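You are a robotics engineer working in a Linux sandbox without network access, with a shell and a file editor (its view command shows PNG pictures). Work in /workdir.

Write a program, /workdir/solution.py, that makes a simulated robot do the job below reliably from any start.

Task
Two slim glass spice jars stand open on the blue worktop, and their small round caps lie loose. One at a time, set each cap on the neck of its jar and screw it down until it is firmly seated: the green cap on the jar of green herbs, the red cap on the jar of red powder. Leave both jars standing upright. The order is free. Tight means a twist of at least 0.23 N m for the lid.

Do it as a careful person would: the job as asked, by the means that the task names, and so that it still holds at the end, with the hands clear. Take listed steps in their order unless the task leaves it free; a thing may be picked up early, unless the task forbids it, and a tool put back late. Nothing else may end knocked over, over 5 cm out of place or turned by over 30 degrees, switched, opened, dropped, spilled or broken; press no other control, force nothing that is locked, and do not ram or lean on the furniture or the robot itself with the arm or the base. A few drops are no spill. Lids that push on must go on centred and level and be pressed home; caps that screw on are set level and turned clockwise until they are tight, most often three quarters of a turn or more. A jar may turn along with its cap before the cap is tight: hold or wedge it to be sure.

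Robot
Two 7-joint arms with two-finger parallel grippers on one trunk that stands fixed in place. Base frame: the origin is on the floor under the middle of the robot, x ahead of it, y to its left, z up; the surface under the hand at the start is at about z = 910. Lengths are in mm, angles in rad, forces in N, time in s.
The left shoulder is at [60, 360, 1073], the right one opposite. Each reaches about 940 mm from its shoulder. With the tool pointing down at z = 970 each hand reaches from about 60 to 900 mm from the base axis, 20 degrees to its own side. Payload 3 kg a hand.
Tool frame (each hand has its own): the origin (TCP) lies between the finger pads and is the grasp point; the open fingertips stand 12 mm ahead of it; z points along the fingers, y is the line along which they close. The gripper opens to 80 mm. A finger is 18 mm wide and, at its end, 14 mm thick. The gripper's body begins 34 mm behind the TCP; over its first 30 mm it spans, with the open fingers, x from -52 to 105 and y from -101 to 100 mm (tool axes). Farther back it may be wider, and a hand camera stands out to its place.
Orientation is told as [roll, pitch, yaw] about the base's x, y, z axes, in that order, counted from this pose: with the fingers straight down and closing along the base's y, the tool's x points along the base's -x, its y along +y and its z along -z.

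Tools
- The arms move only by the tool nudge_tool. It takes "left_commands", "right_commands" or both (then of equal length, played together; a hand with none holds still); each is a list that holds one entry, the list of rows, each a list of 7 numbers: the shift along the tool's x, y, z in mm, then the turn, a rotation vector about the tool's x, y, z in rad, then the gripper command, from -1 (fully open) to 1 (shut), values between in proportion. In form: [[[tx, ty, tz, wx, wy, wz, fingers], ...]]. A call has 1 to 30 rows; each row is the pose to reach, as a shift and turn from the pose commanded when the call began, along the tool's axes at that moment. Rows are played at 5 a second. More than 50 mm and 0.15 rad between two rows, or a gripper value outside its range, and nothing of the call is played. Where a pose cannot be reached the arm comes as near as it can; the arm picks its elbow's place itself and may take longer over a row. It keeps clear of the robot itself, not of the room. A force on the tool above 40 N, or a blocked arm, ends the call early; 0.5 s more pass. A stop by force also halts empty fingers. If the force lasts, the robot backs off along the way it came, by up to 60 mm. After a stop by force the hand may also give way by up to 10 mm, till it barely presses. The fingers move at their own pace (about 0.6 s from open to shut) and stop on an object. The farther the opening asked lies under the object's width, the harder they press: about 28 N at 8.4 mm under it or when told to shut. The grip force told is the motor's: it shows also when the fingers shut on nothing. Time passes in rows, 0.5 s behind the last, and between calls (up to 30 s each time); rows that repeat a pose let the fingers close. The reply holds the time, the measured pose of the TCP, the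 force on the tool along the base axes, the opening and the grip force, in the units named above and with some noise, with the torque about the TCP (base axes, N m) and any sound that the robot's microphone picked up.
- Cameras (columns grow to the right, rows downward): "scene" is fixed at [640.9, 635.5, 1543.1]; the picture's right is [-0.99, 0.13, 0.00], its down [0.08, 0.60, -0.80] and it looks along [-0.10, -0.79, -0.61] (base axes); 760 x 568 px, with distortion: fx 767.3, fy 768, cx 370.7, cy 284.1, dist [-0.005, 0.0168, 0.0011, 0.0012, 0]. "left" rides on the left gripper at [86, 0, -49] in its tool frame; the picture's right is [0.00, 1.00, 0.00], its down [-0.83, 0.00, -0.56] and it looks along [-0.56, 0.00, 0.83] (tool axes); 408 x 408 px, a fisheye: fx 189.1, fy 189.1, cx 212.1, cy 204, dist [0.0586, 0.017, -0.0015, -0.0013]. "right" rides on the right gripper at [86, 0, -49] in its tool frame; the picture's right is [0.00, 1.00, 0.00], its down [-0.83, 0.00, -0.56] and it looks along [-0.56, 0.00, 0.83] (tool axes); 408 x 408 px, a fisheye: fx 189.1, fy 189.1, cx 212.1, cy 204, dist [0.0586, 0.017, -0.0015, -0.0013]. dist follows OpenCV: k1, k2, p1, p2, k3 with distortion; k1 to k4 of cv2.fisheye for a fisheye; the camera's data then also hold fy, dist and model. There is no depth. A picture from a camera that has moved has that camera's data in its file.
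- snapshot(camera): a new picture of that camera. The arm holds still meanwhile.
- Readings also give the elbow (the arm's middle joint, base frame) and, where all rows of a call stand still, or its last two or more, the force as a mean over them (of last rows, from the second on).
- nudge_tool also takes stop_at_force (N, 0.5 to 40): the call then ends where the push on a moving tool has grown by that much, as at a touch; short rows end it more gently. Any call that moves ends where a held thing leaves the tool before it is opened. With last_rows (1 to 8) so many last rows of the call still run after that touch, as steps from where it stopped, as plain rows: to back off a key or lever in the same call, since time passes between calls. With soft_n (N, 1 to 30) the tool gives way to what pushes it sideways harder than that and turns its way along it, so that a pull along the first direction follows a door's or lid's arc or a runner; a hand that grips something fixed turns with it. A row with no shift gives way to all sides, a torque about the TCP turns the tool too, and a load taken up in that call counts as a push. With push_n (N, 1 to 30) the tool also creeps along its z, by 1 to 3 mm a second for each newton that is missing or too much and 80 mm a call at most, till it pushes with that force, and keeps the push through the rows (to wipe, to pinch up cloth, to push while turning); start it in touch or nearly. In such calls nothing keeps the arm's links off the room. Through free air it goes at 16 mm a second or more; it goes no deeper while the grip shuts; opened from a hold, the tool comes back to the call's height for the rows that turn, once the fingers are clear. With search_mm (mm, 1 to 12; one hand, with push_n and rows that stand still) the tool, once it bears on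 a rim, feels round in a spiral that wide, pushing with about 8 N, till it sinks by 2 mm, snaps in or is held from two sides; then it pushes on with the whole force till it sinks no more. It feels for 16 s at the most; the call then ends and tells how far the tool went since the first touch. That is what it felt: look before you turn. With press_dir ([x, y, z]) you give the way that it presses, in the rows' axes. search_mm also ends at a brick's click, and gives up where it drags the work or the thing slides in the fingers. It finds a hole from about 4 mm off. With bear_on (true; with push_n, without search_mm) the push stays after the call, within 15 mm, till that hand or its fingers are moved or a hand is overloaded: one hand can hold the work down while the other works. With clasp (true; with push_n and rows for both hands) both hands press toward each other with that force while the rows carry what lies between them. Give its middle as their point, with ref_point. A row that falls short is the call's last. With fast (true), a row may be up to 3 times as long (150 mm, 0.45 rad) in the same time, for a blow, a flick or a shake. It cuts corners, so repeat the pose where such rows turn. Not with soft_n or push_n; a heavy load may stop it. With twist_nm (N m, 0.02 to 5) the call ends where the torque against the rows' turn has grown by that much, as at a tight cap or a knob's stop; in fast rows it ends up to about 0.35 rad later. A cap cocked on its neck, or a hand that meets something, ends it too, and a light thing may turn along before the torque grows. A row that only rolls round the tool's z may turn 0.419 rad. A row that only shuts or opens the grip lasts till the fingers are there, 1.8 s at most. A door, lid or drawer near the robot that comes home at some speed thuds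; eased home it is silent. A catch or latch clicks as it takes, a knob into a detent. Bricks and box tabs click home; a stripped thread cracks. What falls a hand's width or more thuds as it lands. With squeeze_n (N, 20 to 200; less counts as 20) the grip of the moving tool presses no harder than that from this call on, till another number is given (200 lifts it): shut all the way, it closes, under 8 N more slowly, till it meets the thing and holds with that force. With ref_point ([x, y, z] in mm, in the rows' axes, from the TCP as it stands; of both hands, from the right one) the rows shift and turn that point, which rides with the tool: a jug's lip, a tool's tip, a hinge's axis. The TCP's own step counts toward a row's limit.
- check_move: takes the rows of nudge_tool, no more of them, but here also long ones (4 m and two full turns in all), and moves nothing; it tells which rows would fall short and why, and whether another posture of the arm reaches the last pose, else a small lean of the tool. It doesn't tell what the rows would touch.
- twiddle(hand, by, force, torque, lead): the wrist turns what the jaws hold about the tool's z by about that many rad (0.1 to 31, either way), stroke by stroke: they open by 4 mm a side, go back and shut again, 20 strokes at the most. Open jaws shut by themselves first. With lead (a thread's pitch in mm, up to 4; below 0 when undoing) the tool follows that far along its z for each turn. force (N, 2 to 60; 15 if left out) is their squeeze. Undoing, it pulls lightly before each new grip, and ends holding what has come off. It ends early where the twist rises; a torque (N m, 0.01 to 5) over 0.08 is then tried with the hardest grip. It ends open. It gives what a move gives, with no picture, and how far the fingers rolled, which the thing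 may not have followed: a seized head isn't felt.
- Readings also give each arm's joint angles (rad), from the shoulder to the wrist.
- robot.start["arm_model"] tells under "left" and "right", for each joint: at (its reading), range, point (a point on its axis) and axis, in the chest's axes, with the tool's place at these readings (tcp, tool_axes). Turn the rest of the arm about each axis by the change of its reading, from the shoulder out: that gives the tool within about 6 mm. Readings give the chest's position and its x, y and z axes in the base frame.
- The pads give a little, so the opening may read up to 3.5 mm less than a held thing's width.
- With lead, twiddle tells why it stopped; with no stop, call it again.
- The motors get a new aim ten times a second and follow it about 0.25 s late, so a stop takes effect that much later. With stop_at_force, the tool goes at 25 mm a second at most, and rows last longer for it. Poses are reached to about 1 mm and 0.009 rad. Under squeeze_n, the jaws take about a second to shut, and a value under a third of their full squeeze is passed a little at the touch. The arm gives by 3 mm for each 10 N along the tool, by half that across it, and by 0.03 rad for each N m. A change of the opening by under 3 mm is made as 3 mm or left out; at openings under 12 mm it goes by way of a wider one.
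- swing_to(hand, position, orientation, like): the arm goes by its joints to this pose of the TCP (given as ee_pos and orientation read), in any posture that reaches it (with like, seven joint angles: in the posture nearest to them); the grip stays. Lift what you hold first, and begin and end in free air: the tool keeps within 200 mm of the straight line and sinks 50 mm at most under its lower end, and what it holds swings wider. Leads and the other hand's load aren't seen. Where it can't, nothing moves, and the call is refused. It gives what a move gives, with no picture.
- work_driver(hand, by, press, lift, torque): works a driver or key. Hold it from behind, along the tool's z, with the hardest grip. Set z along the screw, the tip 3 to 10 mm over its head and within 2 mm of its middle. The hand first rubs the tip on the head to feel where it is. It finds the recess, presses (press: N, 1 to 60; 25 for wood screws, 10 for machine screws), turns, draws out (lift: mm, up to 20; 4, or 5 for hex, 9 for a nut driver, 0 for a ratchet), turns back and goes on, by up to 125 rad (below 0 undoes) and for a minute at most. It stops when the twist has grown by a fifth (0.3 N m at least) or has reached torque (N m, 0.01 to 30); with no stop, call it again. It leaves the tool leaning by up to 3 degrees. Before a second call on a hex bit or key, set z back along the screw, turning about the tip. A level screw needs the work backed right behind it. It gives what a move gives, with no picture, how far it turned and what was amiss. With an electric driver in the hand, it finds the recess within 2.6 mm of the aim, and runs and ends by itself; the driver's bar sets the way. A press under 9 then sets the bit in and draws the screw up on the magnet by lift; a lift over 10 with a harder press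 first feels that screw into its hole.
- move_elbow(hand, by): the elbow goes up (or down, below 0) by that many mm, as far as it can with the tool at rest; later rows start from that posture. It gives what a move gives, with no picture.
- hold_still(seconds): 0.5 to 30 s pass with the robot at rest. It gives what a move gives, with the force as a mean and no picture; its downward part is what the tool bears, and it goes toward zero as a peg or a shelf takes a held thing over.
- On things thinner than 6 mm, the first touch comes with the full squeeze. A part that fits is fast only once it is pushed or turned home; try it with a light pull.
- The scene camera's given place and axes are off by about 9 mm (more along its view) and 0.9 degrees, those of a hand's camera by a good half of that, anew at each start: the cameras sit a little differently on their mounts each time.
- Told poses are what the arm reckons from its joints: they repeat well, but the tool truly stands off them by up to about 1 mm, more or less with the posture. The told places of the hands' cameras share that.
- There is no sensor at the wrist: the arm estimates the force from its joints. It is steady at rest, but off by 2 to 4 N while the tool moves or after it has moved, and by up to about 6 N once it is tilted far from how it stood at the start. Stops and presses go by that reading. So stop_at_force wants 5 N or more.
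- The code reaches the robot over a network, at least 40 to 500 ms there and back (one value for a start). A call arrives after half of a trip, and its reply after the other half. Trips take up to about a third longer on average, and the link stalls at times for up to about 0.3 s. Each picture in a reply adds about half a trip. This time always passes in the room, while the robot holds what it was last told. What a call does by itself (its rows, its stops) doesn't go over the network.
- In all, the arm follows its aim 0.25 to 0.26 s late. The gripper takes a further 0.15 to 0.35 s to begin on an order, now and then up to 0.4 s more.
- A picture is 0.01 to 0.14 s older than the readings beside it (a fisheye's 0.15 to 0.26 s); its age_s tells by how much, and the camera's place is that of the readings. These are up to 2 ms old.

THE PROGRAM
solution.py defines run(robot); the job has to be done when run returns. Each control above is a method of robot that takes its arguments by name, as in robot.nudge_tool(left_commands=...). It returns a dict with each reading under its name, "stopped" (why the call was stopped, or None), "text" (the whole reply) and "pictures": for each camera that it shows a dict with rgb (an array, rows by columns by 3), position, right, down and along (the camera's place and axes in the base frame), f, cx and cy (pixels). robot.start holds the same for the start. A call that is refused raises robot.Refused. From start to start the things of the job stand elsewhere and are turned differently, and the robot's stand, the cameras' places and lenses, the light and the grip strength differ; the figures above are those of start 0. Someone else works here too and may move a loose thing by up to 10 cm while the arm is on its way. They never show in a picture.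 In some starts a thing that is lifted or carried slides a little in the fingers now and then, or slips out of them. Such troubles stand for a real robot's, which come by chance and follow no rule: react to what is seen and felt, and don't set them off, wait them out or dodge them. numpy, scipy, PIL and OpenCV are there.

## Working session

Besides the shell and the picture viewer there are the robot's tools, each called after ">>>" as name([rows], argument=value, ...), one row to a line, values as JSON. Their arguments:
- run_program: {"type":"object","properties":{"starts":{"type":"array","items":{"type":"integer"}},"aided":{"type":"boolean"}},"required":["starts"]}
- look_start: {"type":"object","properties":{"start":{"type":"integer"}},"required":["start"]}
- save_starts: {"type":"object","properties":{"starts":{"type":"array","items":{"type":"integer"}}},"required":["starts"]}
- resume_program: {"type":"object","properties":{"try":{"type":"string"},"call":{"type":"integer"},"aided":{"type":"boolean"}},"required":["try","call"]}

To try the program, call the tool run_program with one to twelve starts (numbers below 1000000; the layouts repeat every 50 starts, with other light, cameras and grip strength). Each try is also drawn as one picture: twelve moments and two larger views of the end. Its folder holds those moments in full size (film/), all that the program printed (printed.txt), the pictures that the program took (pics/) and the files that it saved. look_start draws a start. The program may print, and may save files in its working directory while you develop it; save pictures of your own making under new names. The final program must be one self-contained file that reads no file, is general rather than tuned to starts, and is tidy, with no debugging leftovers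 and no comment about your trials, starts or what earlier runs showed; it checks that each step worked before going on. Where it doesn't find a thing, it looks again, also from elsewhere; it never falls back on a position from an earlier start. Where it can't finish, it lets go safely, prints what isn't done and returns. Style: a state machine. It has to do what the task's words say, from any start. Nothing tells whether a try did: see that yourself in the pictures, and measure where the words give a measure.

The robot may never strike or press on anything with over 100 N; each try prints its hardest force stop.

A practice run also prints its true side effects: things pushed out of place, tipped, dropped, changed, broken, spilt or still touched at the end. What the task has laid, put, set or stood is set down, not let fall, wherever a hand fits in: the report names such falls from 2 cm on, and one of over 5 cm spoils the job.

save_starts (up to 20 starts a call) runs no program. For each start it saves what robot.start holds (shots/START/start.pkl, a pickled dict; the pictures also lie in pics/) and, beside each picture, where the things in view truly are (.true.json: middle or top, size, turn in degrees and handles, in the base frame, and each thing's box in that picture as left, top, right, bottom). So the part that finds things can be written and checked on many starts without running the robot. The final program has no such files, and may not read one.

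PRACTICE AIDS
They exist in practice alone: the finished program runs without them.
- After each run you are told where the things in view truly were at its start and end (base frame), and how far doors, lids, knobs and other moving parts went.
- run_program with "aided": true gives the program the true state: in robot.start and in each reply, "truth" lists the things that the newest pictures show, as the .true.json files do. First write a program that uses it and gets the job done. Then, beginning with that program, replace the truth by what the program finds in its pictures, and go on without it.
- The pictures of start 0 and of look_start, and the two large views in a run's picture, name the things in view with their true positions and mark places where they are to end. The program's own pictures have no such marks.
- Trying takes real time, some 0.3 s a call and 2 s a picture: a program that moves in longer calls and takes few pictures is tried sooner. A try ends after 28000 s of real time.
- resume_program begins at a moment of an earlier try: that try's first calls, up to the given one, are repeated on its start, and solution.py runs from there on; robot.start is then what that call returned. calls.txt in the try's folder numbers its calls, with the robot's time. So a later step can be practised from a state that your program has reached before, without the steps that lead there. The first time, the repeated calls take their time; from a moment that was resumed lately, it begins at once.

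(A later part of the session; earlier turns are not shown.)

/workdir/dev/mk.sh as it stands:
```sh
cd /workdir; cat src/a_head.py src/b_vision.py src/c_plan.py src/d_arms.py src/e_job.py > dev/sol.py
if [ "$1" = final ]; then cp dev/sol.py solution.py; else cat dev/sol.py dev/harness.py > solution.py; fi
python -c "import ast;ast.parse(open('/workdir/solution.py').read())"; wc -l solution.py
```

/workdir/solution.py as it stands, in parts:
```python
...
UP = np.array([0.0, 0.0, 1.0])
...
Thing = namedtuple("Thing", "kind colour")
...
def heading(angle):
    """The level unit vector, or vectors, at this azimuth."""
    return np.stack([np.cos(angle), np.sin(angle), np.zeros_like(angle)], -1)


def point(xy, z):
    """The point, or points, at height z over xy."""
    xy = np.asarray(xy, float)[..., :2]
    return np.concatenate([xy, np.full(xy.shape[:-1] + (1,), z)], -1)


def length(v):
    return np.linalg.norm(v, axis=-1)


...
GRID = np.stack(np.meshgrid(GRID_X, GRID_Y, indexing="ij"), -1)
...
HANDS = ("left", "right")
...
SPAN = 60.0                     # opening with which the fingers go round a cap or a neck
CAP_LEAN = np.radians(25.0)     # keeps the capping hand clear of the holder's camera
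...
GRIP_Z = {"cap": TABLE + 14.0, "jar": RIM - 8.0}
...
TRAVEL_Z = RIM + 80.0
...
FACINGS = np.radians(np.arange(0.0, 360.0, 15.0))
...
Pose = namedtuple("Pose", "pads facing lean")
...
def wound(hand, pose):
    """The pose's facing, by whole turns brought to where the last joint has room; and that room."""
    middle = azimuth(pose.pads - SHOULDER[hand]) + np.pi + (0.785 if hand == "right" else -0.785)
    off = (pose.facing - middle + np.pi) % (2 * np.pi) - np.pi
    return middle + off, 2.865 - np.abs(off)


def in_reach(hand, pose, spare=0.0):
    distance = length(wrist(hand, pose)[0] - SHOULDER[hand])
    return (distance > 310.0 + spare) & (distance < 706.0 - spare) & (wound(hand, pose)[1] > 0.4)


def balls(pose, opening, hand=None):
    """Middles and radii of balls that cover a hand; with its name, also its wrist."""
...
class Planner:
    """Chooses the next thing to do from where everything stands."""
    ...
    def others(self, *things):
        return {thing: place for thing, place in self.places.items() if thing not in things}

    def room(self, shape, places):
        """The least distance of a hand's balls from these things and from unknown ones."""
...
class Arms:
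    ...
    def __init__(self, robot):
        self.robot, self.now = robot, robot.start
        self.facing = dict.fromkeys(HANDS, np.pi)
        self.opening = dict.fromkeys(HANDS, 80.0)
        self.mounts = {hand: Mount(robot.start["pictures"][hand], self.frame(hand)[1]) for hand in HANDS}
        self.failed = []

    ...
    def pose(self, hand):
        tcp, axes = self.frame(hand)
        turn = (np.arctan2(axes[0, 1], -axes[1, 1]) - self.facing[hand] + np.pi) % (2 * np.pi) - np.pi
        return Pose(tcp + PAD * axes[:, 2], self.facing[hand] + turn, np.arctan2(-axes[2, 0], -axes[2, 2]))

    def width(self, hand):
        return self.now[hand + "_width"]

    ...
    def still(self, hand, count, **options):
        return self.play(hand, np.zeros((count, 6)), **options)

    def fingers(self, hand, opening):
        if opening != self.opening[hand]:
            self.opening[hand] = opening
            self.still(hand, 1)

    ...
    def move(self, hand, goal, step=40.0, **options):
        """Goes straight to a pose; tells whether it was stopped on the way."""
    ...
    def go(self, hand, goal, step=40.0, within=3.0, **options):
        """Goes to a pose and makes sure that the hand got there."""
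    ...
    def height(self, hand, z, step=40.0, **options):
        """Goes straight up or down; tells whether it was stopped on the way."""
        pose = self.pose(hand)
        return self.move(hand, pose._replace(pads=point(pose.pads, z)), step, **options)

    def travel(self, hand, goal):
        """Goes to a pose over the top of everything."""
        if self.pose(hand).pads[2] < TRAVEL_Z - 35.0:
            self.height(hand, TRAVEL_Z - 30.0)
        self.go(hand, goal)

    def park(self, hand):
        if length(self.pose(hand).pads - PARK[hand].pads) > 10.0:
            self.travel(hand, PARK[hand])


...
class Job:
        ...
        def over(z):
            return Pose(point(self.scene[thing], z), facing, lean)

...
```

View /workdir/runs/016_start0/film.png

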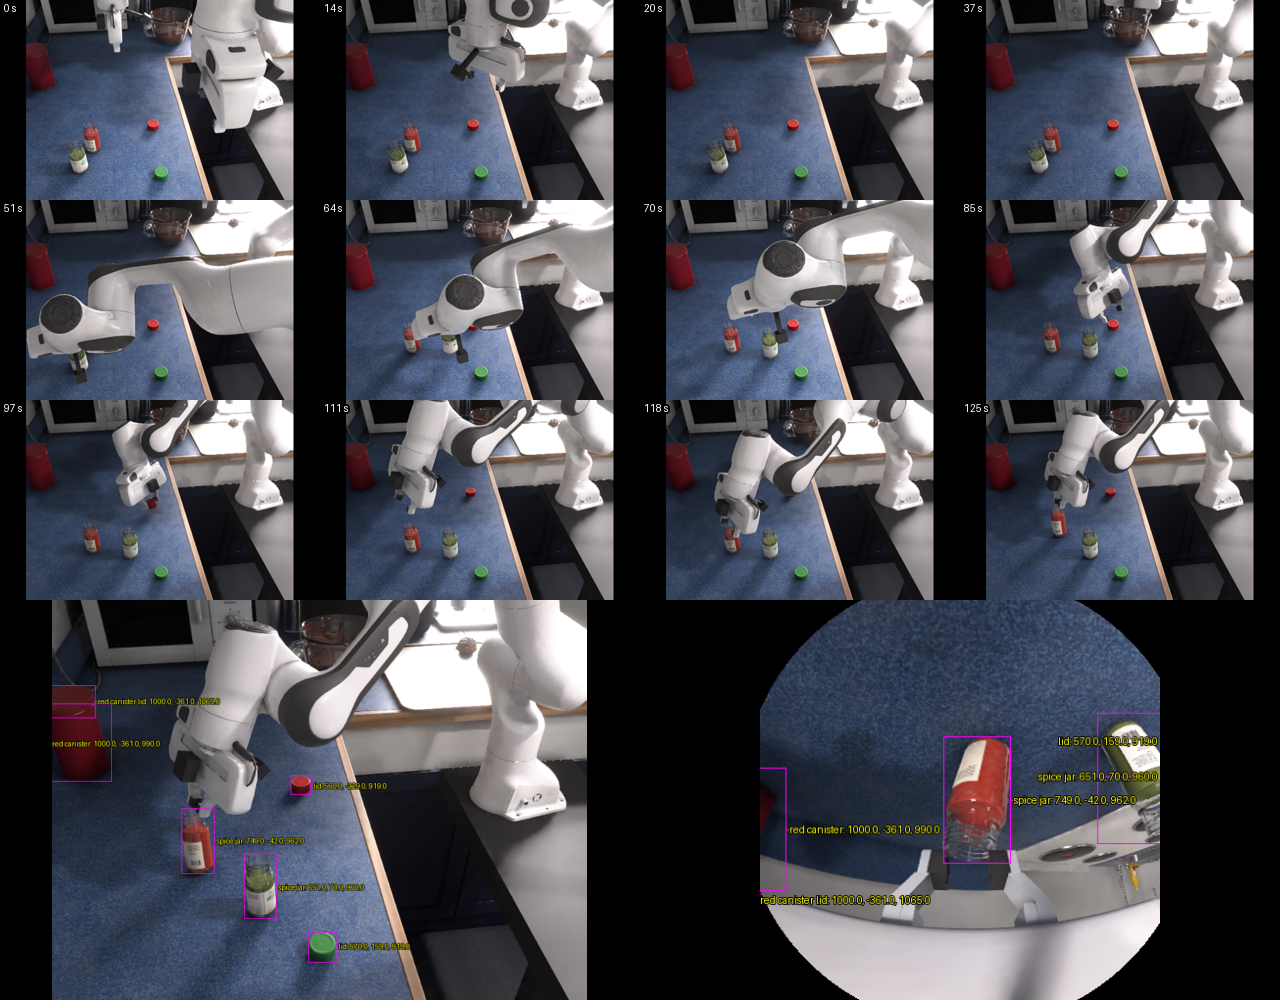

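```bash
cd /workdir; cat > dev/exp_head.py <<'E'

class Lite(Arms):
    def __init__(self, robot):
        self.robot, self.now = robot, robot.start
        self.facing = dict.fromkeys(HANDS, np.pi)
        for h in HANDS: self.facing[h] = self.pose(h).facing
        self.opening = {h: (0.0 if self.now[h + "_grip_force"] > 5 else 60.0) for h in HANDS}
        self.failed = []
    def rel(self, hand, name="spice jar"):
        P = self.pose(hand); p = P.pads
        t = min([t for t in self.now["truth"] if t["name"] == name], key=lambda t: length(np.array(t["centre"][:2]) - p[:2]))
        d = np.array(t["centre"]) - p; h = heading(P.facing)
        return "%.0f,%.0f,%.0f/%d w%.1f%s" % (d @ h, d @ np.cross(UP, h), d[2], t["tilt"], self.width(hand), "!" if self.now["stopped"] else "")
E
sh dev/mk.sh final; cat dev/exp_head.py >> solution.py; cat >> solution.py <<'E'
def run(robot):
    A = Lite(robot); h = "right"
    A.opening[h] = 0
    A.fingers(h, 60.0); A.height(h, TRAVEL_Z); robot.snapshot(camera=h); A.still(h, 10); print(A.rel(h))
E
```

```text
1014 solution.py
```

>>> resume_program(try="016_start0", call=68, aided=true)

```text
start 0: the program ran to its end; ended at 131 s after 4 calls; force stops 0; side effects: spice tipped; spice was pushed out of place; picture: runs/017_start0/film.png
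truly, at the start (base frame, mm): spice jar middle [798.0, 105.0, 960.0], turned -117.0 degrees; spice jar middle [765.0, 32.0, 960.0], turned 79.0 degrees; lid middle [570.0, -41.0, 919.0], turned -90.0 degrees; lid middle [570.0, 159.0, 919.0], turned -90.0 degrees; cooker oven dial middle [498.0, 342.0, 857.0], turned to 0.0 degrees (shut 0.0, open 260.0); red canister lid middle [1000.0, -361.0, 1065.0], turned -90.0 degrees; corner drawer middle [655.0, -285.0, 770.0], slid to 0.0 (shut 0.0, open 380.0); cooker front right knob middle [498.0, 473.0, 857.0], turned to 180.0 degrees (shut 180.0, open 0.0); red canister middle [1000.0, -361.0, 990.0], turned -90.0 degrees
truly, at the end (base frame, mm): spice jar middle [651.0, 70.0, 960.0], turned -117.0 degrees; spice jar middle [781.0, -81.0, 932.0], turned 29.0 degrees; lid middle [560.0, -229.0, 919.0], turned -90.0 degrees; lid middle [570.0, 159.0, 919.0], turned -90.0 degrees; cooker-side drawer middle [656.0, 80.0, 771.0], slid to 0.0 (shut 0.0, open 380.0); cooker front right knob middle [498.0, 473.0, 857.0], turned to 180.0 degrees (shut 180.0, open 0.0); cooker oven dial middle [498.0, 342.0, 857.0], turned to 0.0 degrees (shut 0.0, open 260.0); corner drawer middle [655.0, -285.0, 770.0], slid to 0.0 (shut 0.0, open 380.0); red canister lid middle [1000.0, -361.0, 1065.0], turned -90.0 degrees; red canister middle [1000.0, -361.0, 990.0], turned -90.0 degrees; cooker back right knob middle [498.0, 604.0, 857.0], turned to 180.0 degrees (shut 180.0, open 0.0)
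truly, parts that move: cooker oven dial turns from 0 (shut) to 260 (open) degrees: 0 at the start, 0 to 0 on the way, 0 at the end; corner drawer slides from 0 (shut) to 380 (open) mm: 0 at the start, 0 to 0 on the way, 0 at the end; cooker front right knob turns from 180 (shut) to 0 (open) degrees: 180 at the start, 180 to 180 on the way, 180 at the end; cooker-side drawer slides from 0 (shut) to 380 (open) mm: 0 at the start, 0 to 0 on the way, 0 at the end; cooker back right knob turns from 180 (shut) to 0 (open) degrees: 180 at the start, 180 to 180 on the way, 180 at the end
-24,46,-158/90 w59.8
```

```bash
cd /workdir; sh dev/mk.sh final; cat dev/exp_head.py >> solution.py; cat >> solution.py <<'E'
def run(robot):
    A = Lite(robot); h = "right"
    P = A.pose(h); z = P.pads[2]; robot.snapshot(camera=h)
    A.height(h, z + 5, 2.5); out = [A.rel(h)]
    for i in range(1, 11):
        A.move(h, P._replace(pads=point(P.pads + 20 * i * heading(np.radians(-108.)), z + 5)), 5.0); out.append(A.rel(h))
    print(*out, sep=" | ")
    A.height(h, z - 3, 1.5, stop_at_force=5); A.fingers(h, 60.0); A.height(h, TRAVEL_Z)
E
```

```text
1014 solution.py
```

>>> resume_program(try="016_start0", call=64, aided=true)

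```text
start 0: the program ran to its end; ended at 144 s after 15 calls; force stops 0; side effects: spice tipped; spice was pushed out of place; picture: runs/018_start0/film.png
truly, at the start (base frame, mm): spice jar middle [798.0, 105.0, 960.0], turned -117.0 degrees; spice jar middle [765.0, 32.0, 960.0], turned 79.0 degrees; lid middle [570.0, -41.0, 919.0], turned -90.0 degrees; lid middle [570.0, 159.0, 919.0], turned -90.0 degrees; cooker oven dial middle [498.0, 342.0, 857.0], turned to 0.0 degrees (shut 0.0, open 260.0); red canister lid middle [1000.0, -361.0, 1065.0], turned -90.0 degrees; corner drawer middle [655.0, -285.0, 770.0], slid to 0.0 (shut 0.0, open 380.0); cooker front right knob middle [498.0, 473.0, 857.0], turned to 180.0 degrees (shut 180.0, open 0.0); red canister middle [1000.0, -361.0, 990.0], turned -90.0 degrees
truly, at the end (base frame, mm): spice jar middle [651.0, 70.0, 960.0], turned -117.0 degrees; spice jar middle [682.0, -174.0, 932.0], turned 122.0 degrees; lid middle [560.0, -229.0, 919.0], turned -90.0 degrees; corner drawer middle [655.0, -285.0, 770.0], slid to 0.0 (shut 0.0, open 380.0); red canister lid middle [1000.0, -361.0, 1065.0], turned -90.0 degrees; red canister middle [1000.0, -361.0, 990.0], turned -90.0 degrees; lid middle [570.0, 159.0, 919.0], turned -90.0 degrees; cooker front right knob middle [498.0, 473.0, 857.0], turned to 180.0 degrees (shut 180.0, open 0.0); cooker oven dial middle [498.0, 342.0, 857.0], turned to 0.0 degrees (shut 0.0, open 260.0); cooker-side drawer middle [656.0, 80.0, 771.0], slid to 0.0 (shut 0.0, open 380.0); cooker back right knob middle [498.0, 604.0, 857.0], turned to 180.0 degrees (shut 180.0, open 0.0)
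truly, parts that move: cooker oven dial turns from 0 (shut) to 260 (open) degrees: 0 at the start, 0 to 0 on the way, 0 at the end; corner drawer slides from 0 (shut) to 380 (open) mm: 0 at the start, 0 to 0 on the way, 0 at the end; cooker front right knob turns from 180 (shut) to 0 (open) degrees: 180 at the start, 180 to 180 on the way, 180 at the end; cooker-side drawer slides from 0 (shut) to 380 (open) mm: 0 at the start, 0 to 0 on the way, 0 at the end; cooker back right knob turns from 180 (shut) to 0 (open) degrees: 180 at the start, 180 to 180 on the way, 180 at the end
-1,-1,-43/0 w32.9 | -2,1,-43/0 w32.9 | -1,0,-43/0 w32.9 | -1,0,-48/1 w32.5 | -2,0,-49/1 w32.5 | -2,-0,-48/1 w32.5 | -3,-1,-48/3 w32.5 | -7,-1,-47/7 w32.5 | -10,-1,-46/11 w32.2 | -15,-1,-45/18 w32.5 | -18,0,-44/22 w32.2
```

```bash
cd /workdir; sh dev/mk.sh final; cat dev/exp_head.py >> solution.py; cat >> solution.py <<'E'
def run(robot):
    A = Lite(robot); h = "left" if A.opening["left"] == 0 else "right"
    P = A.pose(h); z = P.pads[2]; robot.snapshot(camera=h); out = []; t0 = A.now["time"]
    way = [point(P.pads, z + 30 * i) for i in (1, 2, 3, 4)] + [point(P.pads + 30 * i * heading(np.radians(-60. if h == "left" else 20.)), z + 120) for i in range(1, 6)]
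    for p in way:
        stop = A.move(h, P._replace(pads=p), 16.0); out.append("t%.1f " % (A.now["time"] - t0) + A.rel(h, "lid"))
        if stop: break
    A.still(h, 10); out.append(A.rel(h, "lid"))
    print(*out, sep=" | ")
    A.fingers(h, 60.0); A.height(h, TRAVEL_Z)
E
```

```text
1014 solution.py
```

>>> resume_program(try="016_start5", call=25, aided=true)

```text
start 5: the program ran to its end; ended at 65 s after 9 calls; force stops 0; side effects: none; picture: runs/019_start5/film.png
truly, at the start (base frame, mm): spice jar middle [728.0, 166.0, 960.0], turned -166.0 degrees; spice jar middle [766.0, 71.0, 960.0], turned 0.0 degrees; lid middle [570.0, -11.0, 919.0], turned -90.0 degrees; cooker front right knob middle [498.0, 473.0, 857.0], turned to 180.0 degrees (shut 180.0, open 0.0); cooker oven dial middle [498.0, 342.0, 857.0], turned to 0.0 degrees (shut 0.0, open 260.0); lid middle [570.0, 189.0, 919.0], turned -90.0 degrees; cooker back right knob middle [498.0, 604.0, 857.0], turned to 180.0 degrees (shut 180.0, open 0.0); cooker-side drawer middle [656.0, 80.0, 771.0], slid to 0.0 (shut 0.0, open 380.0)
truly, at the end (base frame, mm): spice jar middle [728.0, 166.0, 960.0], turned -166.0 degrees; spice jar middle [766.0, 71.0, 960.0], turned 0.0 degrees; lid middle [721.0, 43.0, 919.0], turned 68.0 degrees; lid middle [570.0, 189.0, 919.0], turned -90.0 degrees; cooker-side drawer middle [656.0, 80.0, 771.0], slid to 0.0 (shut 0.0, open 380.0); batter bowl middle [427.0, -711.0, 978.0], turned -66.0 degrees; corner drawer middle [655.0, -285.0, 770.0], slid to 0.0 (shut 0.0, open 380.0)
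truly, parts that move: cooker front right knob turns from 180 (shut) to 0 (open) degrees: 180 at the start, 180 to 180 on the way, 180 at the end; cooker oven dial turns from 0 (shut) to 260 (open) degrees: 0 at the start, 0 to 0 on the way, 0 at the end; cooker back right knob turns from 180 (shut) to 0 (open) degrees: 180 at the start, 180 to 180 on the way, 180 at the end; cooker-side drawer slides from 0 (shut) to 380 (open) mm: 0 at the start, 0 to 0 on the way, 0 at the end; corner drawer slides from 0 (shut) to 380 (open) mm: 0 at the start, 0 to 0 on the way, 0 at the end
t1.1 -0,0,-5/0 w38.4 | t2.0 0,-0,-4/0 w38.2 | t3.0 -0,-1,-4/0 w38.2 | t4.0 0,-0,-4/0 w38.2 | t5.1 135,-35,-112/60 w19.9! | 152,-41,-125/180 w0.0
```

>>> resume_program(try="016_start6", call=41, aided=true)

```text
start 6: the program ran to its end; ended at 72 s after 6 calls; force stops 0; side effects: none; picture: runs/020_start6/film.png
truly, at the start (base frame, mm): spice jar middle [498.0, -143.0, 960.0], turned 151.0 degrees; spice jar middle [482.0, -311.0, 960.0], turned -158.0 degrees; lid middle [570.0, 100.0, 919.0], turned -90.0 degrees; lid middle [570.0, -100.0, 919.0], turned -90.0 degrees
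truly, at the end (base frame, mm): spice jar middle [620.0, -291.0, 960.0], turned 151.0 degrees; spice jar middle [482.0, -311.0, 960.0], turned -158.0 degrees; lid middle [590.0, -100.0, 919.0], turned -79.0 degrees; lid middle [570.0, 100.0, 919.0], turned -90.0 degrees; cooker-side drawer middle [655.0, 30.0, 771.0], slid to 0.0 (shut 0.0, open 380.0); cooker front right knob middle [498.0, 423.0, 857.0], turned to 180.0 degrees (shut 180.0, open 0.0); cooker back right knob middle [498.0, 554.0, 857.0], turned to 180.0 degrees (shut 180.0, open 0.0); corner drawer middle [655.0, -335.0, 770.0], slid to 0.0 (shut 0.0, open 380.0); cooker oven dial middle [498.0, 292.0, 857.0], turned to 0.0 degrees (shut 0.0, open 260.0)
truly, parts that move: cooker oven dial turns from 0 (shut) to 260 (open) degrees: 0 at the start, 0 to 0 on the way, 0 at the end; cooker-side drawer slides from 0 (shut) to 380 (open) mm: 0 at the start, 0 to 0 on the way, 0 at the end; cooker front right knob turns from 180 (shut) to 0 (open) degrees: 180 at the start, 180 to 180 on the way, 180 at the end; cooker back right knob turns from 180 (shut) to 0 (open) degrees: 180 at the start, 180 to 180 on the way, 180 at the end; corner drawer slides from 0 (shut) to 380 (open) mm: 0 at the start, 0 to 0 on the way, 0 at the end
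t1.1 0,-0,-4/0 w38.6 | t2.3 20,1,-65/0 w0.0! | 20,1,-65/0 w0.0
```

```bash
cd /workdir; sh dev/mk.sh final; cat dev/exp_head.py >> solution.py; cat >> solution.py <<'E'
def run(robot):
    A = Lite(robot); h = "left"; A.park("right")
    seed = int(np.asarray(robot.start["pictures"]["left"]["rgb"]).sum()) % 3
    def lids():
        robot.snapshot(camera=h); A.still(h, 1)
        return [t for t in A.now["truth"] if t["name"] == "lid"]
    A.travel(h, Pose(np.array([520., 0, 1180]), np.pi, 0.0))
    aloft, events, log = 0.0, 0, []
    jars = [np.array(t["centre"][:2]) for t in robot.start["truth"] if t["name"] == "spice jar"]
    caps = [t for t in lids()]
    for n in range(7):
        variant = (seed + events) % 3
        lean = (CAP_LEAN, 0.0, CAP_LEAN)[variant]; shut = (0.0, 0.0, 36.0)[variant]
        best = None
        for t in caps:
            if t["tilt"] > 5 or t["centre"][2] < 900: continue
            P = Planner({Thing("cap", "red"): np.array(t["centre"][:2]), **{Thing("jar", str(i)): j for i, j in enumerate(jars)}}, np.ones(GRID.shape[:2]), [])
            pose = Pose(point(t["centre"], GRIP_Z["cap"]), FACINGS, lean); f = wound(h, pose)[0]
            ok = in_reach(h, pose) & in_reach(h, pose._replace(pads=point(pose.pads, TRAVEL_Z)), 10) & (P.room(balls(pose, SPAN, h), P.others(Thing("cap", "red"))) > 20)
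            if ok.any(): best = (t, f[ok][np.argmin(np.abs(f[ok] - 1.8))])
        if best is None: break
        t, f = best; xy = np.array(t["centre"][:2]); over = lambda z, d=0: Pose(point(xy + d * heading(f)[:2], z), f, lean)
        try:
            A.opening[h] = 60.0; A.travel(h, over(TRAVEL_Z)); lids(); A.go(h, over(950.), 30.); A.go(h, over(GRIP_Z["cap"]), 8.0, within=1.0)
        except Trouble as e:
            log.append("T"); break
        A.fingers(h, shut); A.still(h, 3); t0 = A.now["time"]; r0 = A.rel(h, "lid"); z = A.pose(h).pads[2]; slip = False; rs = []
        for p, step in ((over(z + 110), 45.), (over(z + 110, 8), 2.), (over(z + 110), 2.), (over(z + 110, 8), 2.), (over(z + 110), 2.), (over(z + 4), 45.)):
            slip = A.move(h, p, step) or A.width(h) < 37
            if slip: break
            rs.append(A.rel(h, "lid").split(" ")[0])
        dt = A.now["time"] - t0; aloft += dt
        if slip:
            zz = A.pose(h).pads[2] - z; A.still(h, 12); events += 1
            log.append("SLIP v%d n%d dt%.1f cum%.0f h%.0f -> %s" % (variant, n, dt, aloft, zz, A.rel(h, "lid").split(" ")[0]))
        else:
            v = np.array([[float(x) for x in r.replace("/", ",").split(",")] for r in rs])
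            if np.ptp(v, axis=0).max() > 2: log.append("slide v%d n%d %s>%s" % (variant, n, r0.split(" ")[0], rs[-1]))
            A.height(h, z - 3, 1.5, stop_at_force=5)
        A.fingers(h, 60.0); A.height(h, TRAVEL_Z); caps = lids()
    print("n", n, "aloft %.0f" % aloft, *log, sep=" | ")
    A.go(h, Pose(np.array([250., 430, 1250]), np.pi, 0.0))
E
```

```text
1014 solution.py
```

>>> run_program(starts=[0,5,6,7,8,9,10,11,12,13,14,15], aided=true)

```text
start 0: the program ran to its end; ended at 197 s after 133 calls; force stops 0; side effects: none; picture: runs/021_start0/film.png
truly, at the start (base frame, mm): spice jar middle [798.0, 105.0, 960.0], turned -117.0 degrees; spice jar middle [765.0, 32.0, 960.0], turned 79.0 degrees; lid middle [570.0, -41.0, 919.0], turned -90.0 degrees; lid middle [570.0, 159.0, 919.0], turned -90.0 degrees; cooker oven dial middle [498.0, 342.0, 857.0], turned to 0.0 degrees (shut 0.0, open 260.0); red canister lid middle [1000.0, -361.0, 1065.0], turned -90.0 degrees; corner drawer middle [655.0, -285.0, 770.0], slid to 0.0 (shut 0.0, open 380.0); cooker front right knob middle [498.0, 473.0, 857.0], turned to 180.0 degrees (shut 180.0, open 0.0); red canister middle [1000.0, -361.0, 990.0], turned -90.0 degrees
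truly, at the end (base frame, mm): spice jar middle [798.0, 105.0, 960.0], turned -117.0 degrees; spice jar middle [765.0, 32.0, 960.0], turned 79.0 degrees; batter bowl middle [427.0, -711.0, 978.0], turned -66.0 degrees
truly, parts that move: cooker oven dial turns from 0 (shut) to 260 (open) degrees: 0 at the start, 0 to 0 on the way, 0 at the end; corner drawer slides from 0 (shut) to 380 (open) mm: 0 at the start, 0 to 0 on the way, 0 at the end; cooker front right knob turns from 180 (shut) to 0 (open) degrees: 180 at the start, 180 to 180 on the way, 180 at the end; cooker-side drawer slides from 0 (shut) to 380 (open) mm: 0 at the start, 0 to 0 on the way, 0 at the end
solution.py:454: RuntimeWarning: overflow encountered in multiply
  self.to_edge = GRID_STEP * cv2.distanceTransform(top, cv2.DIST_L2, 5)
solution.py:455: RuntimeWarning: overflow encountered in multiply
  self.to_clutter = GRID_STEP * cv2.distanceTransform(top | (1 - behind_edge), cv2.DIST_L2, 5)
n | 6 | aloft 66 | SLIP v1 n3 dt9.4 cum37 h6 -> 8,78,-11/0

start 5: the program ran to its end; ended at 167 s after 134 calls; force stops 0; side effects: none; picture: runs/021_start5/film.png
truly, at the start (base frame, mm): spice jar middle [728.0, 166.0, 960.0], turned -166.0 degrees; spice jar middle [766.0, 71.0, 960.0], turned 0.0 degrees; lid middle [570.0, -11.0, 919.0], turned -90.0 degrees; cooker front right knob middle [498.0, 473.0, 857.0], turned to 180.0 degrees (shut 180.0, open 0.0); cooker oven dial middle [498.0, 342.0, 857.0], turned to 0.0 degrees (shut 0.0, open 260.0); lid middle [570.0, 189.0, 919.0], turned -90.0 degrees; cooker back right knob middle [498.0, 604.0, 857.0], turned to 180.0 degrees (shut 180.0, open 0.0); cooker-side drawer middle [656.0, 80.0, 771.0],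 slid to 0.0 (shut 0.0, open 380.0)
truly, at the end (base frame, mm): spice jar middle [728.0, 166.0, 960.0], turned -166.0 degrees; spice jar middle [766.0, 71.0, 960.0], turned 0.0 degrees; batter bowl middle [427.0, -711.0, 978.0], turned -66.0 degrees
truly, parts that move: cooker front right knob turns from 180 (shut) to 0 (open) degrees: 180 at the start, 180 to 180 on the way, 180 at the end; cooker oven dial turns from 0 (shut) to 260 (open) degrees: 0 at the start, 0 to 0 on the way, 0 at the end; cooker back right knob turns from 180 (shut) to 0 (open) degrees: 180 at the start, 180 to 180 on the way, 180 at the end; cooker-side drawer slides from 0 (shut) to 380 (open) mm: 0 at the start, 0 to 0 on the way, 0 at the end; corner drawer slides from 0 (shut) to 380 (open) mm: 0 at the start, 0 to 0 on the way, 0 at the end
solution.py:454: RuntimeWarning: overflow encountered in multiply
  self.to_edge = GRID_STEP * cv2.distanceTransform(top, cv2.DIST_L2, 5)
solution.py:455: RuntimeWarning: overflow encountered in multiply
  self.to_clutter = GRID_STEP * cv2.distanceTransform(top | (1 - behind_edge), cv2.DIST_L2, 5)
n | 6 | aloft 57

start 6: the program ran to its end; ended at 164 s after 131 calls; force stops 0; side effects: none; picture: runs/021_start6/film.png
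truly, at the start (base frame, mm): spice jar middle [498.0, -143.0, 960.0], turned 151.0 degrees; spice jar middle [482.0, -311.0, 960.0], turned -158.0 degrees; lid middle [570.0, 100.0, 919.0], turned -90.0 degrees; lid middle [570.0, -100.0, 919.0], turned -90.0 degrees
truly, at the end (base frame, mm): spice jar middle [498.0, -143.0, 960.0], turned 151.0 degrees; spice jar middle [482.0, -311.0, 960.0], turned -158.0 degrees; batter bowl middle [427.0, -760.0, 978.0], turned -66.0 degrees
truly, parts that move: cooker-side drawer slides from 0 (shut) to 380 (open) mm: 0 at the start, 0 to 0 on the way, 0 at the end; cooker oven dial turns from 0 (shut) to 260 (open) degrees: 0 at the start, 0 to 0 on the way, 0 at the end; corner drawer slides from 0 (shut) to 380 (open) mm: 0 at the start, 0 to 0 on the way, 0 at the end; cooker front right knob turns from 180 (shut) to 0 (open) degrees: 180 at the start, 180 to 180 on the way, 180 at the end
solution.py:454: RuntimeWarning: overflow encountered in multiply
  self.to_edge = GRID_STEP * cv2.distanceTransform(top, cv2.DIST_L2, 5)
solution.py:455: RuntimeWarning: overflow encountered in multiply
  self.to_clutter = GRID_STEP * cv2.distanceTransform(top | (1 - behind_edge), cv2.DIST_L2, 5)
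n | 6 | aloft 60

start 7: the program ran to its end; ended at 167 s after 131 calls; force stops 0; side effects: none; picture: runs/021_start7/film.png
truly, at the start (base frame, mm): spice jar middle [642.0, -27.0, 960.0], turned 12.0 degrees; spice jar middle [728.0, -175.0, 960.0], turned -153.0 degrees; lid middle [520.0, 138.0, 919.0], turned -90.0 degrees; lid middle [520.0, -62.0, 919.0], turned -90.0 degrees; cooker oven dial middle [448.0, 342.0, 857.0], turned to 0.0 degrees (shut 0.0, open 260.0)
truly, at the end (base frame, mm): spice jar middle [642.0, -27.0, 960.0], turned 12.0 degrees; spice jar middle [728.0, -175.0, 960.0], turned -153.0 degrees; batter bowl middle [377.0, -711.0, 978.0], turned -66.0 degrees; cooker front right knob middle [448.0, 473.0, 857.0], turned to 180.0 degrees (shut 180.0, open 0.0)
truly, parts that move: cooker oven dial turns from 0 (shut) to 260 (open) degrees: 0 at the start, 0 to 0 on the way, 0 at the end; cooker-side drawer slides from 0 (shut) to 380 (open) mm: 0 at the start, 0 to 0 on the way, 0 at the end; cooker front right knob turns from 180 (shut) to 0 (open) degrees: 180 at the start, 180 to 180 on the way, 180 at the end; corner drawer slides from 0 (shut) to 380 (open) mm: 0 at the start, 0 to 0 on the way, 0 at the end
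solution.py:454: RuntimeWarning: overflow encountered in multiply
  self.to_edge = GRID_STEP * cv2.distanceTransform(top, cv2.DIST_L2, 5)
solution.py:455: RuntimeWarning: overflow encountered in multiply
  self.to_clutter = GRID_STEP * cv2.distanceTransform(top | (1 - behind_edge), cv2.DIST_L2, 5)
n | 6 | aloft 58

start 8: the program ran to its end; ended at 200 s after 132 calls; force stops 0; side effects: none; picture: runs/021_start8/film.png
truly, at the start (base frame, mm): spice jar middle [481.0, -261.0, 960.0], turned -123.0 degrees; spice jar middle [699.0, -411.0, 960.0], turned 153.0 degrees; batter bowl middle [427.0, -710.0, 978.0], turned -66.0 degrees; lid middle [570.0, -59.0, 919.0], turned -90.0 degrees; lid middle [570.0, -259.0, 919.0], turned -90.0 degrees; baking sheet middle [101.0, -699.0, 915.0], turned -90.0 degrees; microwave power dial middle [682.0, -850.0, 1113.0], turned to 60.0 degrees (shut -60.0, open 60.0)
truly, at the end (base frame, mm): spice jar middle [481.0, -261.0, 960.0], turned -123.0 degrees; spice jar middle [699.0, -411.0, 960.0], turned 153.0 degrees; batter bowl middle [427.0, -710.0, 978.0], turned -66.0 degrees; lid middle [570.0, -259.0, 919.0], turned -90.0 degrees
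truly, parts that move: microwave power dial turns from -60 (shut) to 60 (open) degrees: 60 at the start, 60 to 60 on the way, 60 at the end; cooker-side drawer slides from 0 (shut) to 380 (open) mm: 0 at the start, 0 to 0 on the way, 0 at the end; corner drawer slides from 0 (shut) to 380 (open) mm: 0 at the start, 0 to 0 on the way, 0 at the end
solution.py:454: RuntimeWarning: overflow encountered in multiply
  self.to_edge = GRID_STEP * cv2.distanceTransform(top, cv2.DIST_L2, 5)
solution.py:455: RuntimeWarning: overflow encountered in multiply
  self.to_clutter = GRID_STEP * cv2.distanceTransform(top | (1 - behind_edge), cv2.DIST_L2, 5)
n | 6 | aloft 71

start 9: the program ran to its end; ended at 154 s after 127 calls; force stops 0; side effects: none; picture: runs/021_start9/film.png
truly, at the start (base frame, mm): spice jar middle [754.0, -1.0, 960.0], turned -175.0 degrees; spice jar middle [687.0, -29.0, 960.0], turned -95.0 degrees; lid middle [520.0, -67.0, 919.0], turned -90.0 degrees; lid middle [520.0, 133.0, 919.0], turned -90.0 degrees; corner drawer middle [605.0, -285.0, 770.0], slid to 0.0 (shut 0.0, open 380.0); cooker oven dial middle [448.0, 342.0, 857.0], turned to 0.0 degrees (shut 0.0, open 260.0)
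truly, at the end (base frame, mm): spice jar middle [754.0, -1.0, 960.0], turned -175.0 degrees; spice jar middle [687.0, -29.0, 960.0], turned -95.0 degrees; batter bowl middle [377.0, -711.0, 978.0], turned -66.0 degrees; cooker front right knob middle [448.0, 473.0, 857.0], turned to 180.0 degrees (shut 180.0, open 0.0)
truly, parts that move: corner drawer slides from 0 (shut) to 380 (open) mm: 0 at the start, 0 to 0 on the way, 0 at the end; cooker oven dial turns from 0 (shut) to 260 (open) degrees: 0 at the start, 0 to 0 on the way, 0 at the end; cooker-side drawer slides from 0 (shut) to 380 (open) mm: 0 at the start, 0 to 0 on the way, 0 at the end; cooker front right knob turns from 180 (shut) to 0 (open) degrees: 180 at the start, 180 to 180 on the way, 180 at the end
solution.py:454: RuntimeWarning: overflow encountered in multiply
  self.to_edge = GRID_STEP * cv2.distanceTransform(top, cv2.DIST_L2, 5)
solution.py:455: RuntimeWarning: overflow encountered in multiply
  self.to_clutter = GRID_STEP * cv2.distanceTransform(top | (1 - behind_edge), cv2.DIST_L2, 5)
n | 6 | aloft 49 | SLIP v0 n1 dt1.3 cum9 h111 -> 50,11,-116/180

start 10: the program ran to its end; ended at 175 s after 133 calls; force stops 0; side effects: none; picture: runs/021_start10/film.png
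truly, at the start (base frame, mm): spice jar middle [761.0, -133.0, 960.0], turned 35.0 degrees; spice jar middle [760.0, -237.0, 960.0], turned 90.0 degrees; lid middle [635.0, 20.0, 919.0], turned -90.0 degrees; lid middle [635.0, -180.0, 919.0], turned -90.0 degrees; cooker-side drawer middle [655.0, 80.0, 771.0], slid to 0.0 (shut 0.0, open 380.0); batter bowl middle [427.0, -710.0, 978.0], turned -66.0 degrees; cooker oven dial middle [498.0, 342.0, 857.0], turned to 0.0 degrees (shut 0.0, open 260.0); corner drawer middle [655.0, -285.0, 770.0], slid to 0.0 (shut 0.0, open 380.0)
truly, at the end (base frame, mm): spice jar middle [761.0, -133.0, 960.0], turned 35.0 degrees; spice jar middle [760.0, -237.0, 960.0], turned 90.0 degrees; batter bowl middle [427.0, -710.0, 978.0], turned -66.0 degrees
truly, parts that move: cooker-side drawer slides from 0 (shut) to 380 (open) mm: 0 at the start, 0 to 0 on the way, 0 at the end; cooker oven dial turns from 0 (shut) to 260 (open) degrees: 0 at the start, 0 to 0 on the way, 0 at the end; corner drawer slides from 0 (shut) to 380 (open) mm: 0 at the start, 0 to 0 on the way, 0 at the end
solution.py:454: RuntimeWarning: overflow encountered in multiply
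  self.to_edge = GRID_STEP * cv2.distanceTransform(top, cv2.DIST_L2, 5)
solution.py:455: RuntimeWarning: overflow encountered in multiply
  self.to_clutter = GRID_STEP * cv2.distanceTransform(top | (1 - behind_edge), cv2.DIST_L2, 5)
n | 6 | aloft 61

start 11: the program ran to its end; ended at 182 s after 131 calls; force stops 0; side effects: none; picture: runs/021_start11/film.png
truly, at the start (base frame, mm): spice jar middle [798.0, 11.0, 960.0], turned -121.0 degrees; spice jar middle [617.0, -240.0, 960.0], turned -135.0 degrees; lid middle [520.0, 157.0, 919.0], turned -90.0 degrees; lid middle [520.0, -43.0, 919.0], turned -90.0 degrees; red canister lid middle [950.0, -363.0, 1065.0], turned -90.0 degrees; red canister middle [950.0, -363.0, 990.0], turned -90.0 degrees; cooker oven dial middle [448.0, 342.0, 857.0], turned to 0.0 degrees (shut 0.0, open 260.0)
truly, at the end (base frame, mm): spice jar middle [798.0, 11.0, 960.0], turned -121.0 degrees; spice jar middle [617.0, -240.0, 960.0], turned -135.0 degrees; batter bowl middle [377.0, -710.0, 978.0], turned -66.0 degrees; cooker front right knob middle [448.0, 473.0, 857.0], turned to 180.0 degrees (shut 180.0, open 0.0)
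truly, parts that move: cooker oven dial turns from 0 (shut) to 260 (open) degrees: 0 at the start, 0 to 0 on the way, 0 at the end; cooker-side drawer slides from 0 (shut) to 380 (open) mm: 0 at the start, 0 to 0 on the way, 0 at the end; cooker front right knob turns from 180 (shut) to 0 (open) degrees: 180 at the start, 180 to 180 on the way, 180 at the end
solution.py:454: RuntimeWarning: overflow encountered in multiply
  self.to_edge = GRID_STEP * cv2.distanceTransform(top, cv2.DIST_L2, 5)
solution.py:455: RuntimeWarning: overflow encountered in multiply
  self.to_clutter = GRID_STEP * cv2.distanceTransform(top | (1 - behind_edge), cv2.DIST_L2, 5)
n | 6 | aloft 62

start 12: the program ran to its end; ended at 168 s after 135 calls; force stops 0; side effects: none; picture: runs/021_start12/film.png
truly, at the start (base frame, mm): spice jar middle [895.0, -245.0, 960.0], turned 135.0 degrees; spice jar middle [639.0, -345.0, 960.0], turned 22.0 degrees; lid middle [661.0, -30.0, 919.0], turned -90.0 degrees; cooker oven dial middle [548.0, 292.0, 857.0], turned to 0.0 degrees (shut 0.0, open 260.0); lid middle [661.0, -230.0, 919.0], turned -90.0 degrees; cooker-side drawer middle [705.0, 30.0, 771.0], slid to 0.0 (shut 0.0, open 380.0)
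truly, at the end (base frame, mm): spice jar middle [895.0, -245.0, 960.0], turned 135.0 degrees; spice jar middle [639.0, -345.0, 960.0], turned 22.0 degrees; batter bowl middle [477.0, -761.0, 978.0], turned -66.0 degrees
truly, parts that move: cooker oven dial turns from 0 (shut) to 260 (open) degrees: 0 at the start, 0 to 0 on the way, 0 at the end; cooker-side drawer slides from 0 (shut) to 380 (open) mm: 0 at the start, 0 to 0 on the way, 0 at the end; corner drawer slides from 0 (shut) to 380 (open) mm: 0 at the start, 0 to 0 on the way, 0 at the end
solution.py:454: RuntimeWarning: overflow encountered in multiply
  self.to_edge = GRID_STEP * cv2.distanceTransform(top, cv2.DIST_L2, 5)
solution.py:455: RuntimeWarning: overflow encountered in multiply
  self.to_clutter = GRID_STEP * cv2.distanceTransform(top | (1 - behind_edge), cv2.DIST_L2, 5)
n | 6 | aloft 57

start 13: the program ran to its end; ended at 7 s after 5 calls; force stops 0; side effects: none; picture: runs/021_start13/film.png
truly, at the start (base frame, mm): spice jar middle [623.0, -105.0, 960.0], turned 52.0 degrees; spice jar middle [686.0, -216.0, 960.0], turned -152.0 degrees; lid middle [620.0, -243.0, 919.0], turned -90.0 degrees; lid middle [620.0, -43.0, 919.0], turned -90.0 degrees; corner drawer middle [705.0, -285.0, 770.0], slid to 0.0 (shut 0.0, open 380.0); batter bowl middle [477.0, -710.0, 978.0], turned -66.0 degrees
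truly, at the end (base frame, mm): spice jar middle [623.0, -105.0, 960.0], turned 52.0 degrees; spice jar middle [686.0, -216.0, 960.0], turned -152.0 degrees; batter bowl middle [477.0, -710.0, 978.0], turned -66.0 degrees; baking sheet middle [151.0, -699.0, 915.0], turned -90.0 degrees; lid middle [620.0, -243.0, 919.0], turned -90.0 degrees
truly, parts that move: corner drawer slides from 0 (shut) to 380 (open) mm: 0 at the start, 0 to 0 on the way, 0 at the end
solution.py:454: RuntimeWarning: overflow encountered in multiply
  self.to_edge = GRID_STEP * cv2.distanceTransform(top, cv2.DIST_L2, 5)
solution.py:455: RuntimeWarning: overflow encountered in multiply
  self.to_clutter = GRID_STEP * cv2.distanceTransform(top | (1 - behind_edge), cv2.DIST_L2, 5)
n | 0 | aloft 0

start 14: the program ran to its end; ended at 157 s after 130 calls; force stops 0; side effects: none; picture: runs/021_start14/film.png
truly, at the start (base frame, mm): spice jar middle [751.0, -265.0, 960.0], turned -8.0 degrees; spice jar middle [696.0, -518.0, 960.0], turned -121.0 degrees; lid middle [570.0, -29.0, 919.0], turned -90.0 degrees; lid middle [570.0, -229.0, 919.0], turned -90.0 degrees; batter bowl middle [427.0, -711.0, 978.0], turned -66.0 degrees
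truly, at the end (base frame, mm): spice jar middle [751.0, -265.0, 960.0], turned -8.0 degrees; spice jar middle [696.0, -518.0, 960.0], turned -121.0 degrees; batter bowl middle [427.0, -711.0, 978.0], turned -66.0 degrees; lid middle [571.0, -231.0, 919.0], turned -96.0 degrees
truly, parts that move: cooker-side drawer slides from 0 (shut) to 380 (open) mm: 0 at the start, 0 to 0 on the way, 0 at the end; corner drawer slides from 0 (shut) to 380 (open) mm: 0 at the start, 0 to 0 on the way, 0 at the end; cooker oven dial turns from 0 (shut) to 260 (open) degrees: 0 at the start, 0 to 0 on the way, 0 at the end
solution.py:454: RuntimeWarning: overflow encountered in multiply
  self.to_edge = GRID_STEP * cv2.distanceTransform(top, cv2.DIST_L2, 5)
solution.py:455: RuntimeWarning: overflow encountered in multiply
  self.to_clutter = GRID_STEP * cv2.distanceTransform(top | (1 - behind_edge), cv2.DIST_L2, 5)
n | 6 | aloft 54 | SLIP v1 n2 dt4.0 cum20 h110 -> 1,-0,-115/0

start 15: the program ran to its end; ended at 164 s after 132 calls; force stops 0; side effects: none; picture: runs/021_start15/film.png
truly, at the start (base frame, mm): spice jar middle [504.0, -297.0, 960.0], turned 61.0 degrees; spice jar middle [660.0, -346.0, 960.0], turned -137.0 degrees; lid middle [516.0, -30.0, 919.0], turned -90.0 degrees; lid middle [516.0, -230.0, 919.0], turned -90.0 degrees; batter bowl middle [427.0, -760.0, 978.0], turned -66.0 degrees; cooker-side drawer middle [655.0, 30.0, 771.0], slid to 0.0 (shut 0.0, open 380.0); corner drawer middle [655.0, -335.0, 770.0], slid to 0.0 (shut 0.0, open 380.0)
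truly, at the end (base frame, mm): spice jar middle [504.0, -297.0, 960.0], turned 61.0 degrees; spice jar middle [660.0, -346.0, 960.0], turned -137.0 degrees; lid middle [516.0, -230.0, 919.0], turned -90.0 degrees; batter bowl middle [427.0, -760.0, 978.0], turned -66.0 degrees
truly, parts that move: cooker-side drawer slides from 0 (shut) to 380 (open) mm: 0 at the start, 0 to 0 on the way, 0 at the end; corner drawer slides from 0 (shut) to 380 (open) mm: 0 at the start, 0 to 0 on the way, 0 at the end; cooker oven dial turns from 0 (shut) to 260 (open) degrees: 0 at the start, 0 to 0 on the way, 0 at the end
solution.py:454: RuntimeWarning: overflow encountered in multiply
  self.to_edge = GRID_STEP * cv2.distanceTransform(top, cv2.DIST_L2, 5)
solution.py:455: RuntimeWarning: overflow encountered in multiply
  self.to_clutter = GRID_STEP * cv2.distanceTransform(top | (1 - behind_edge), cv2.DIST_L2, 5)
n | 6 | aloft 59 | slide v1 n5 -0,0,-5/0>-1,-0,-8/0
```

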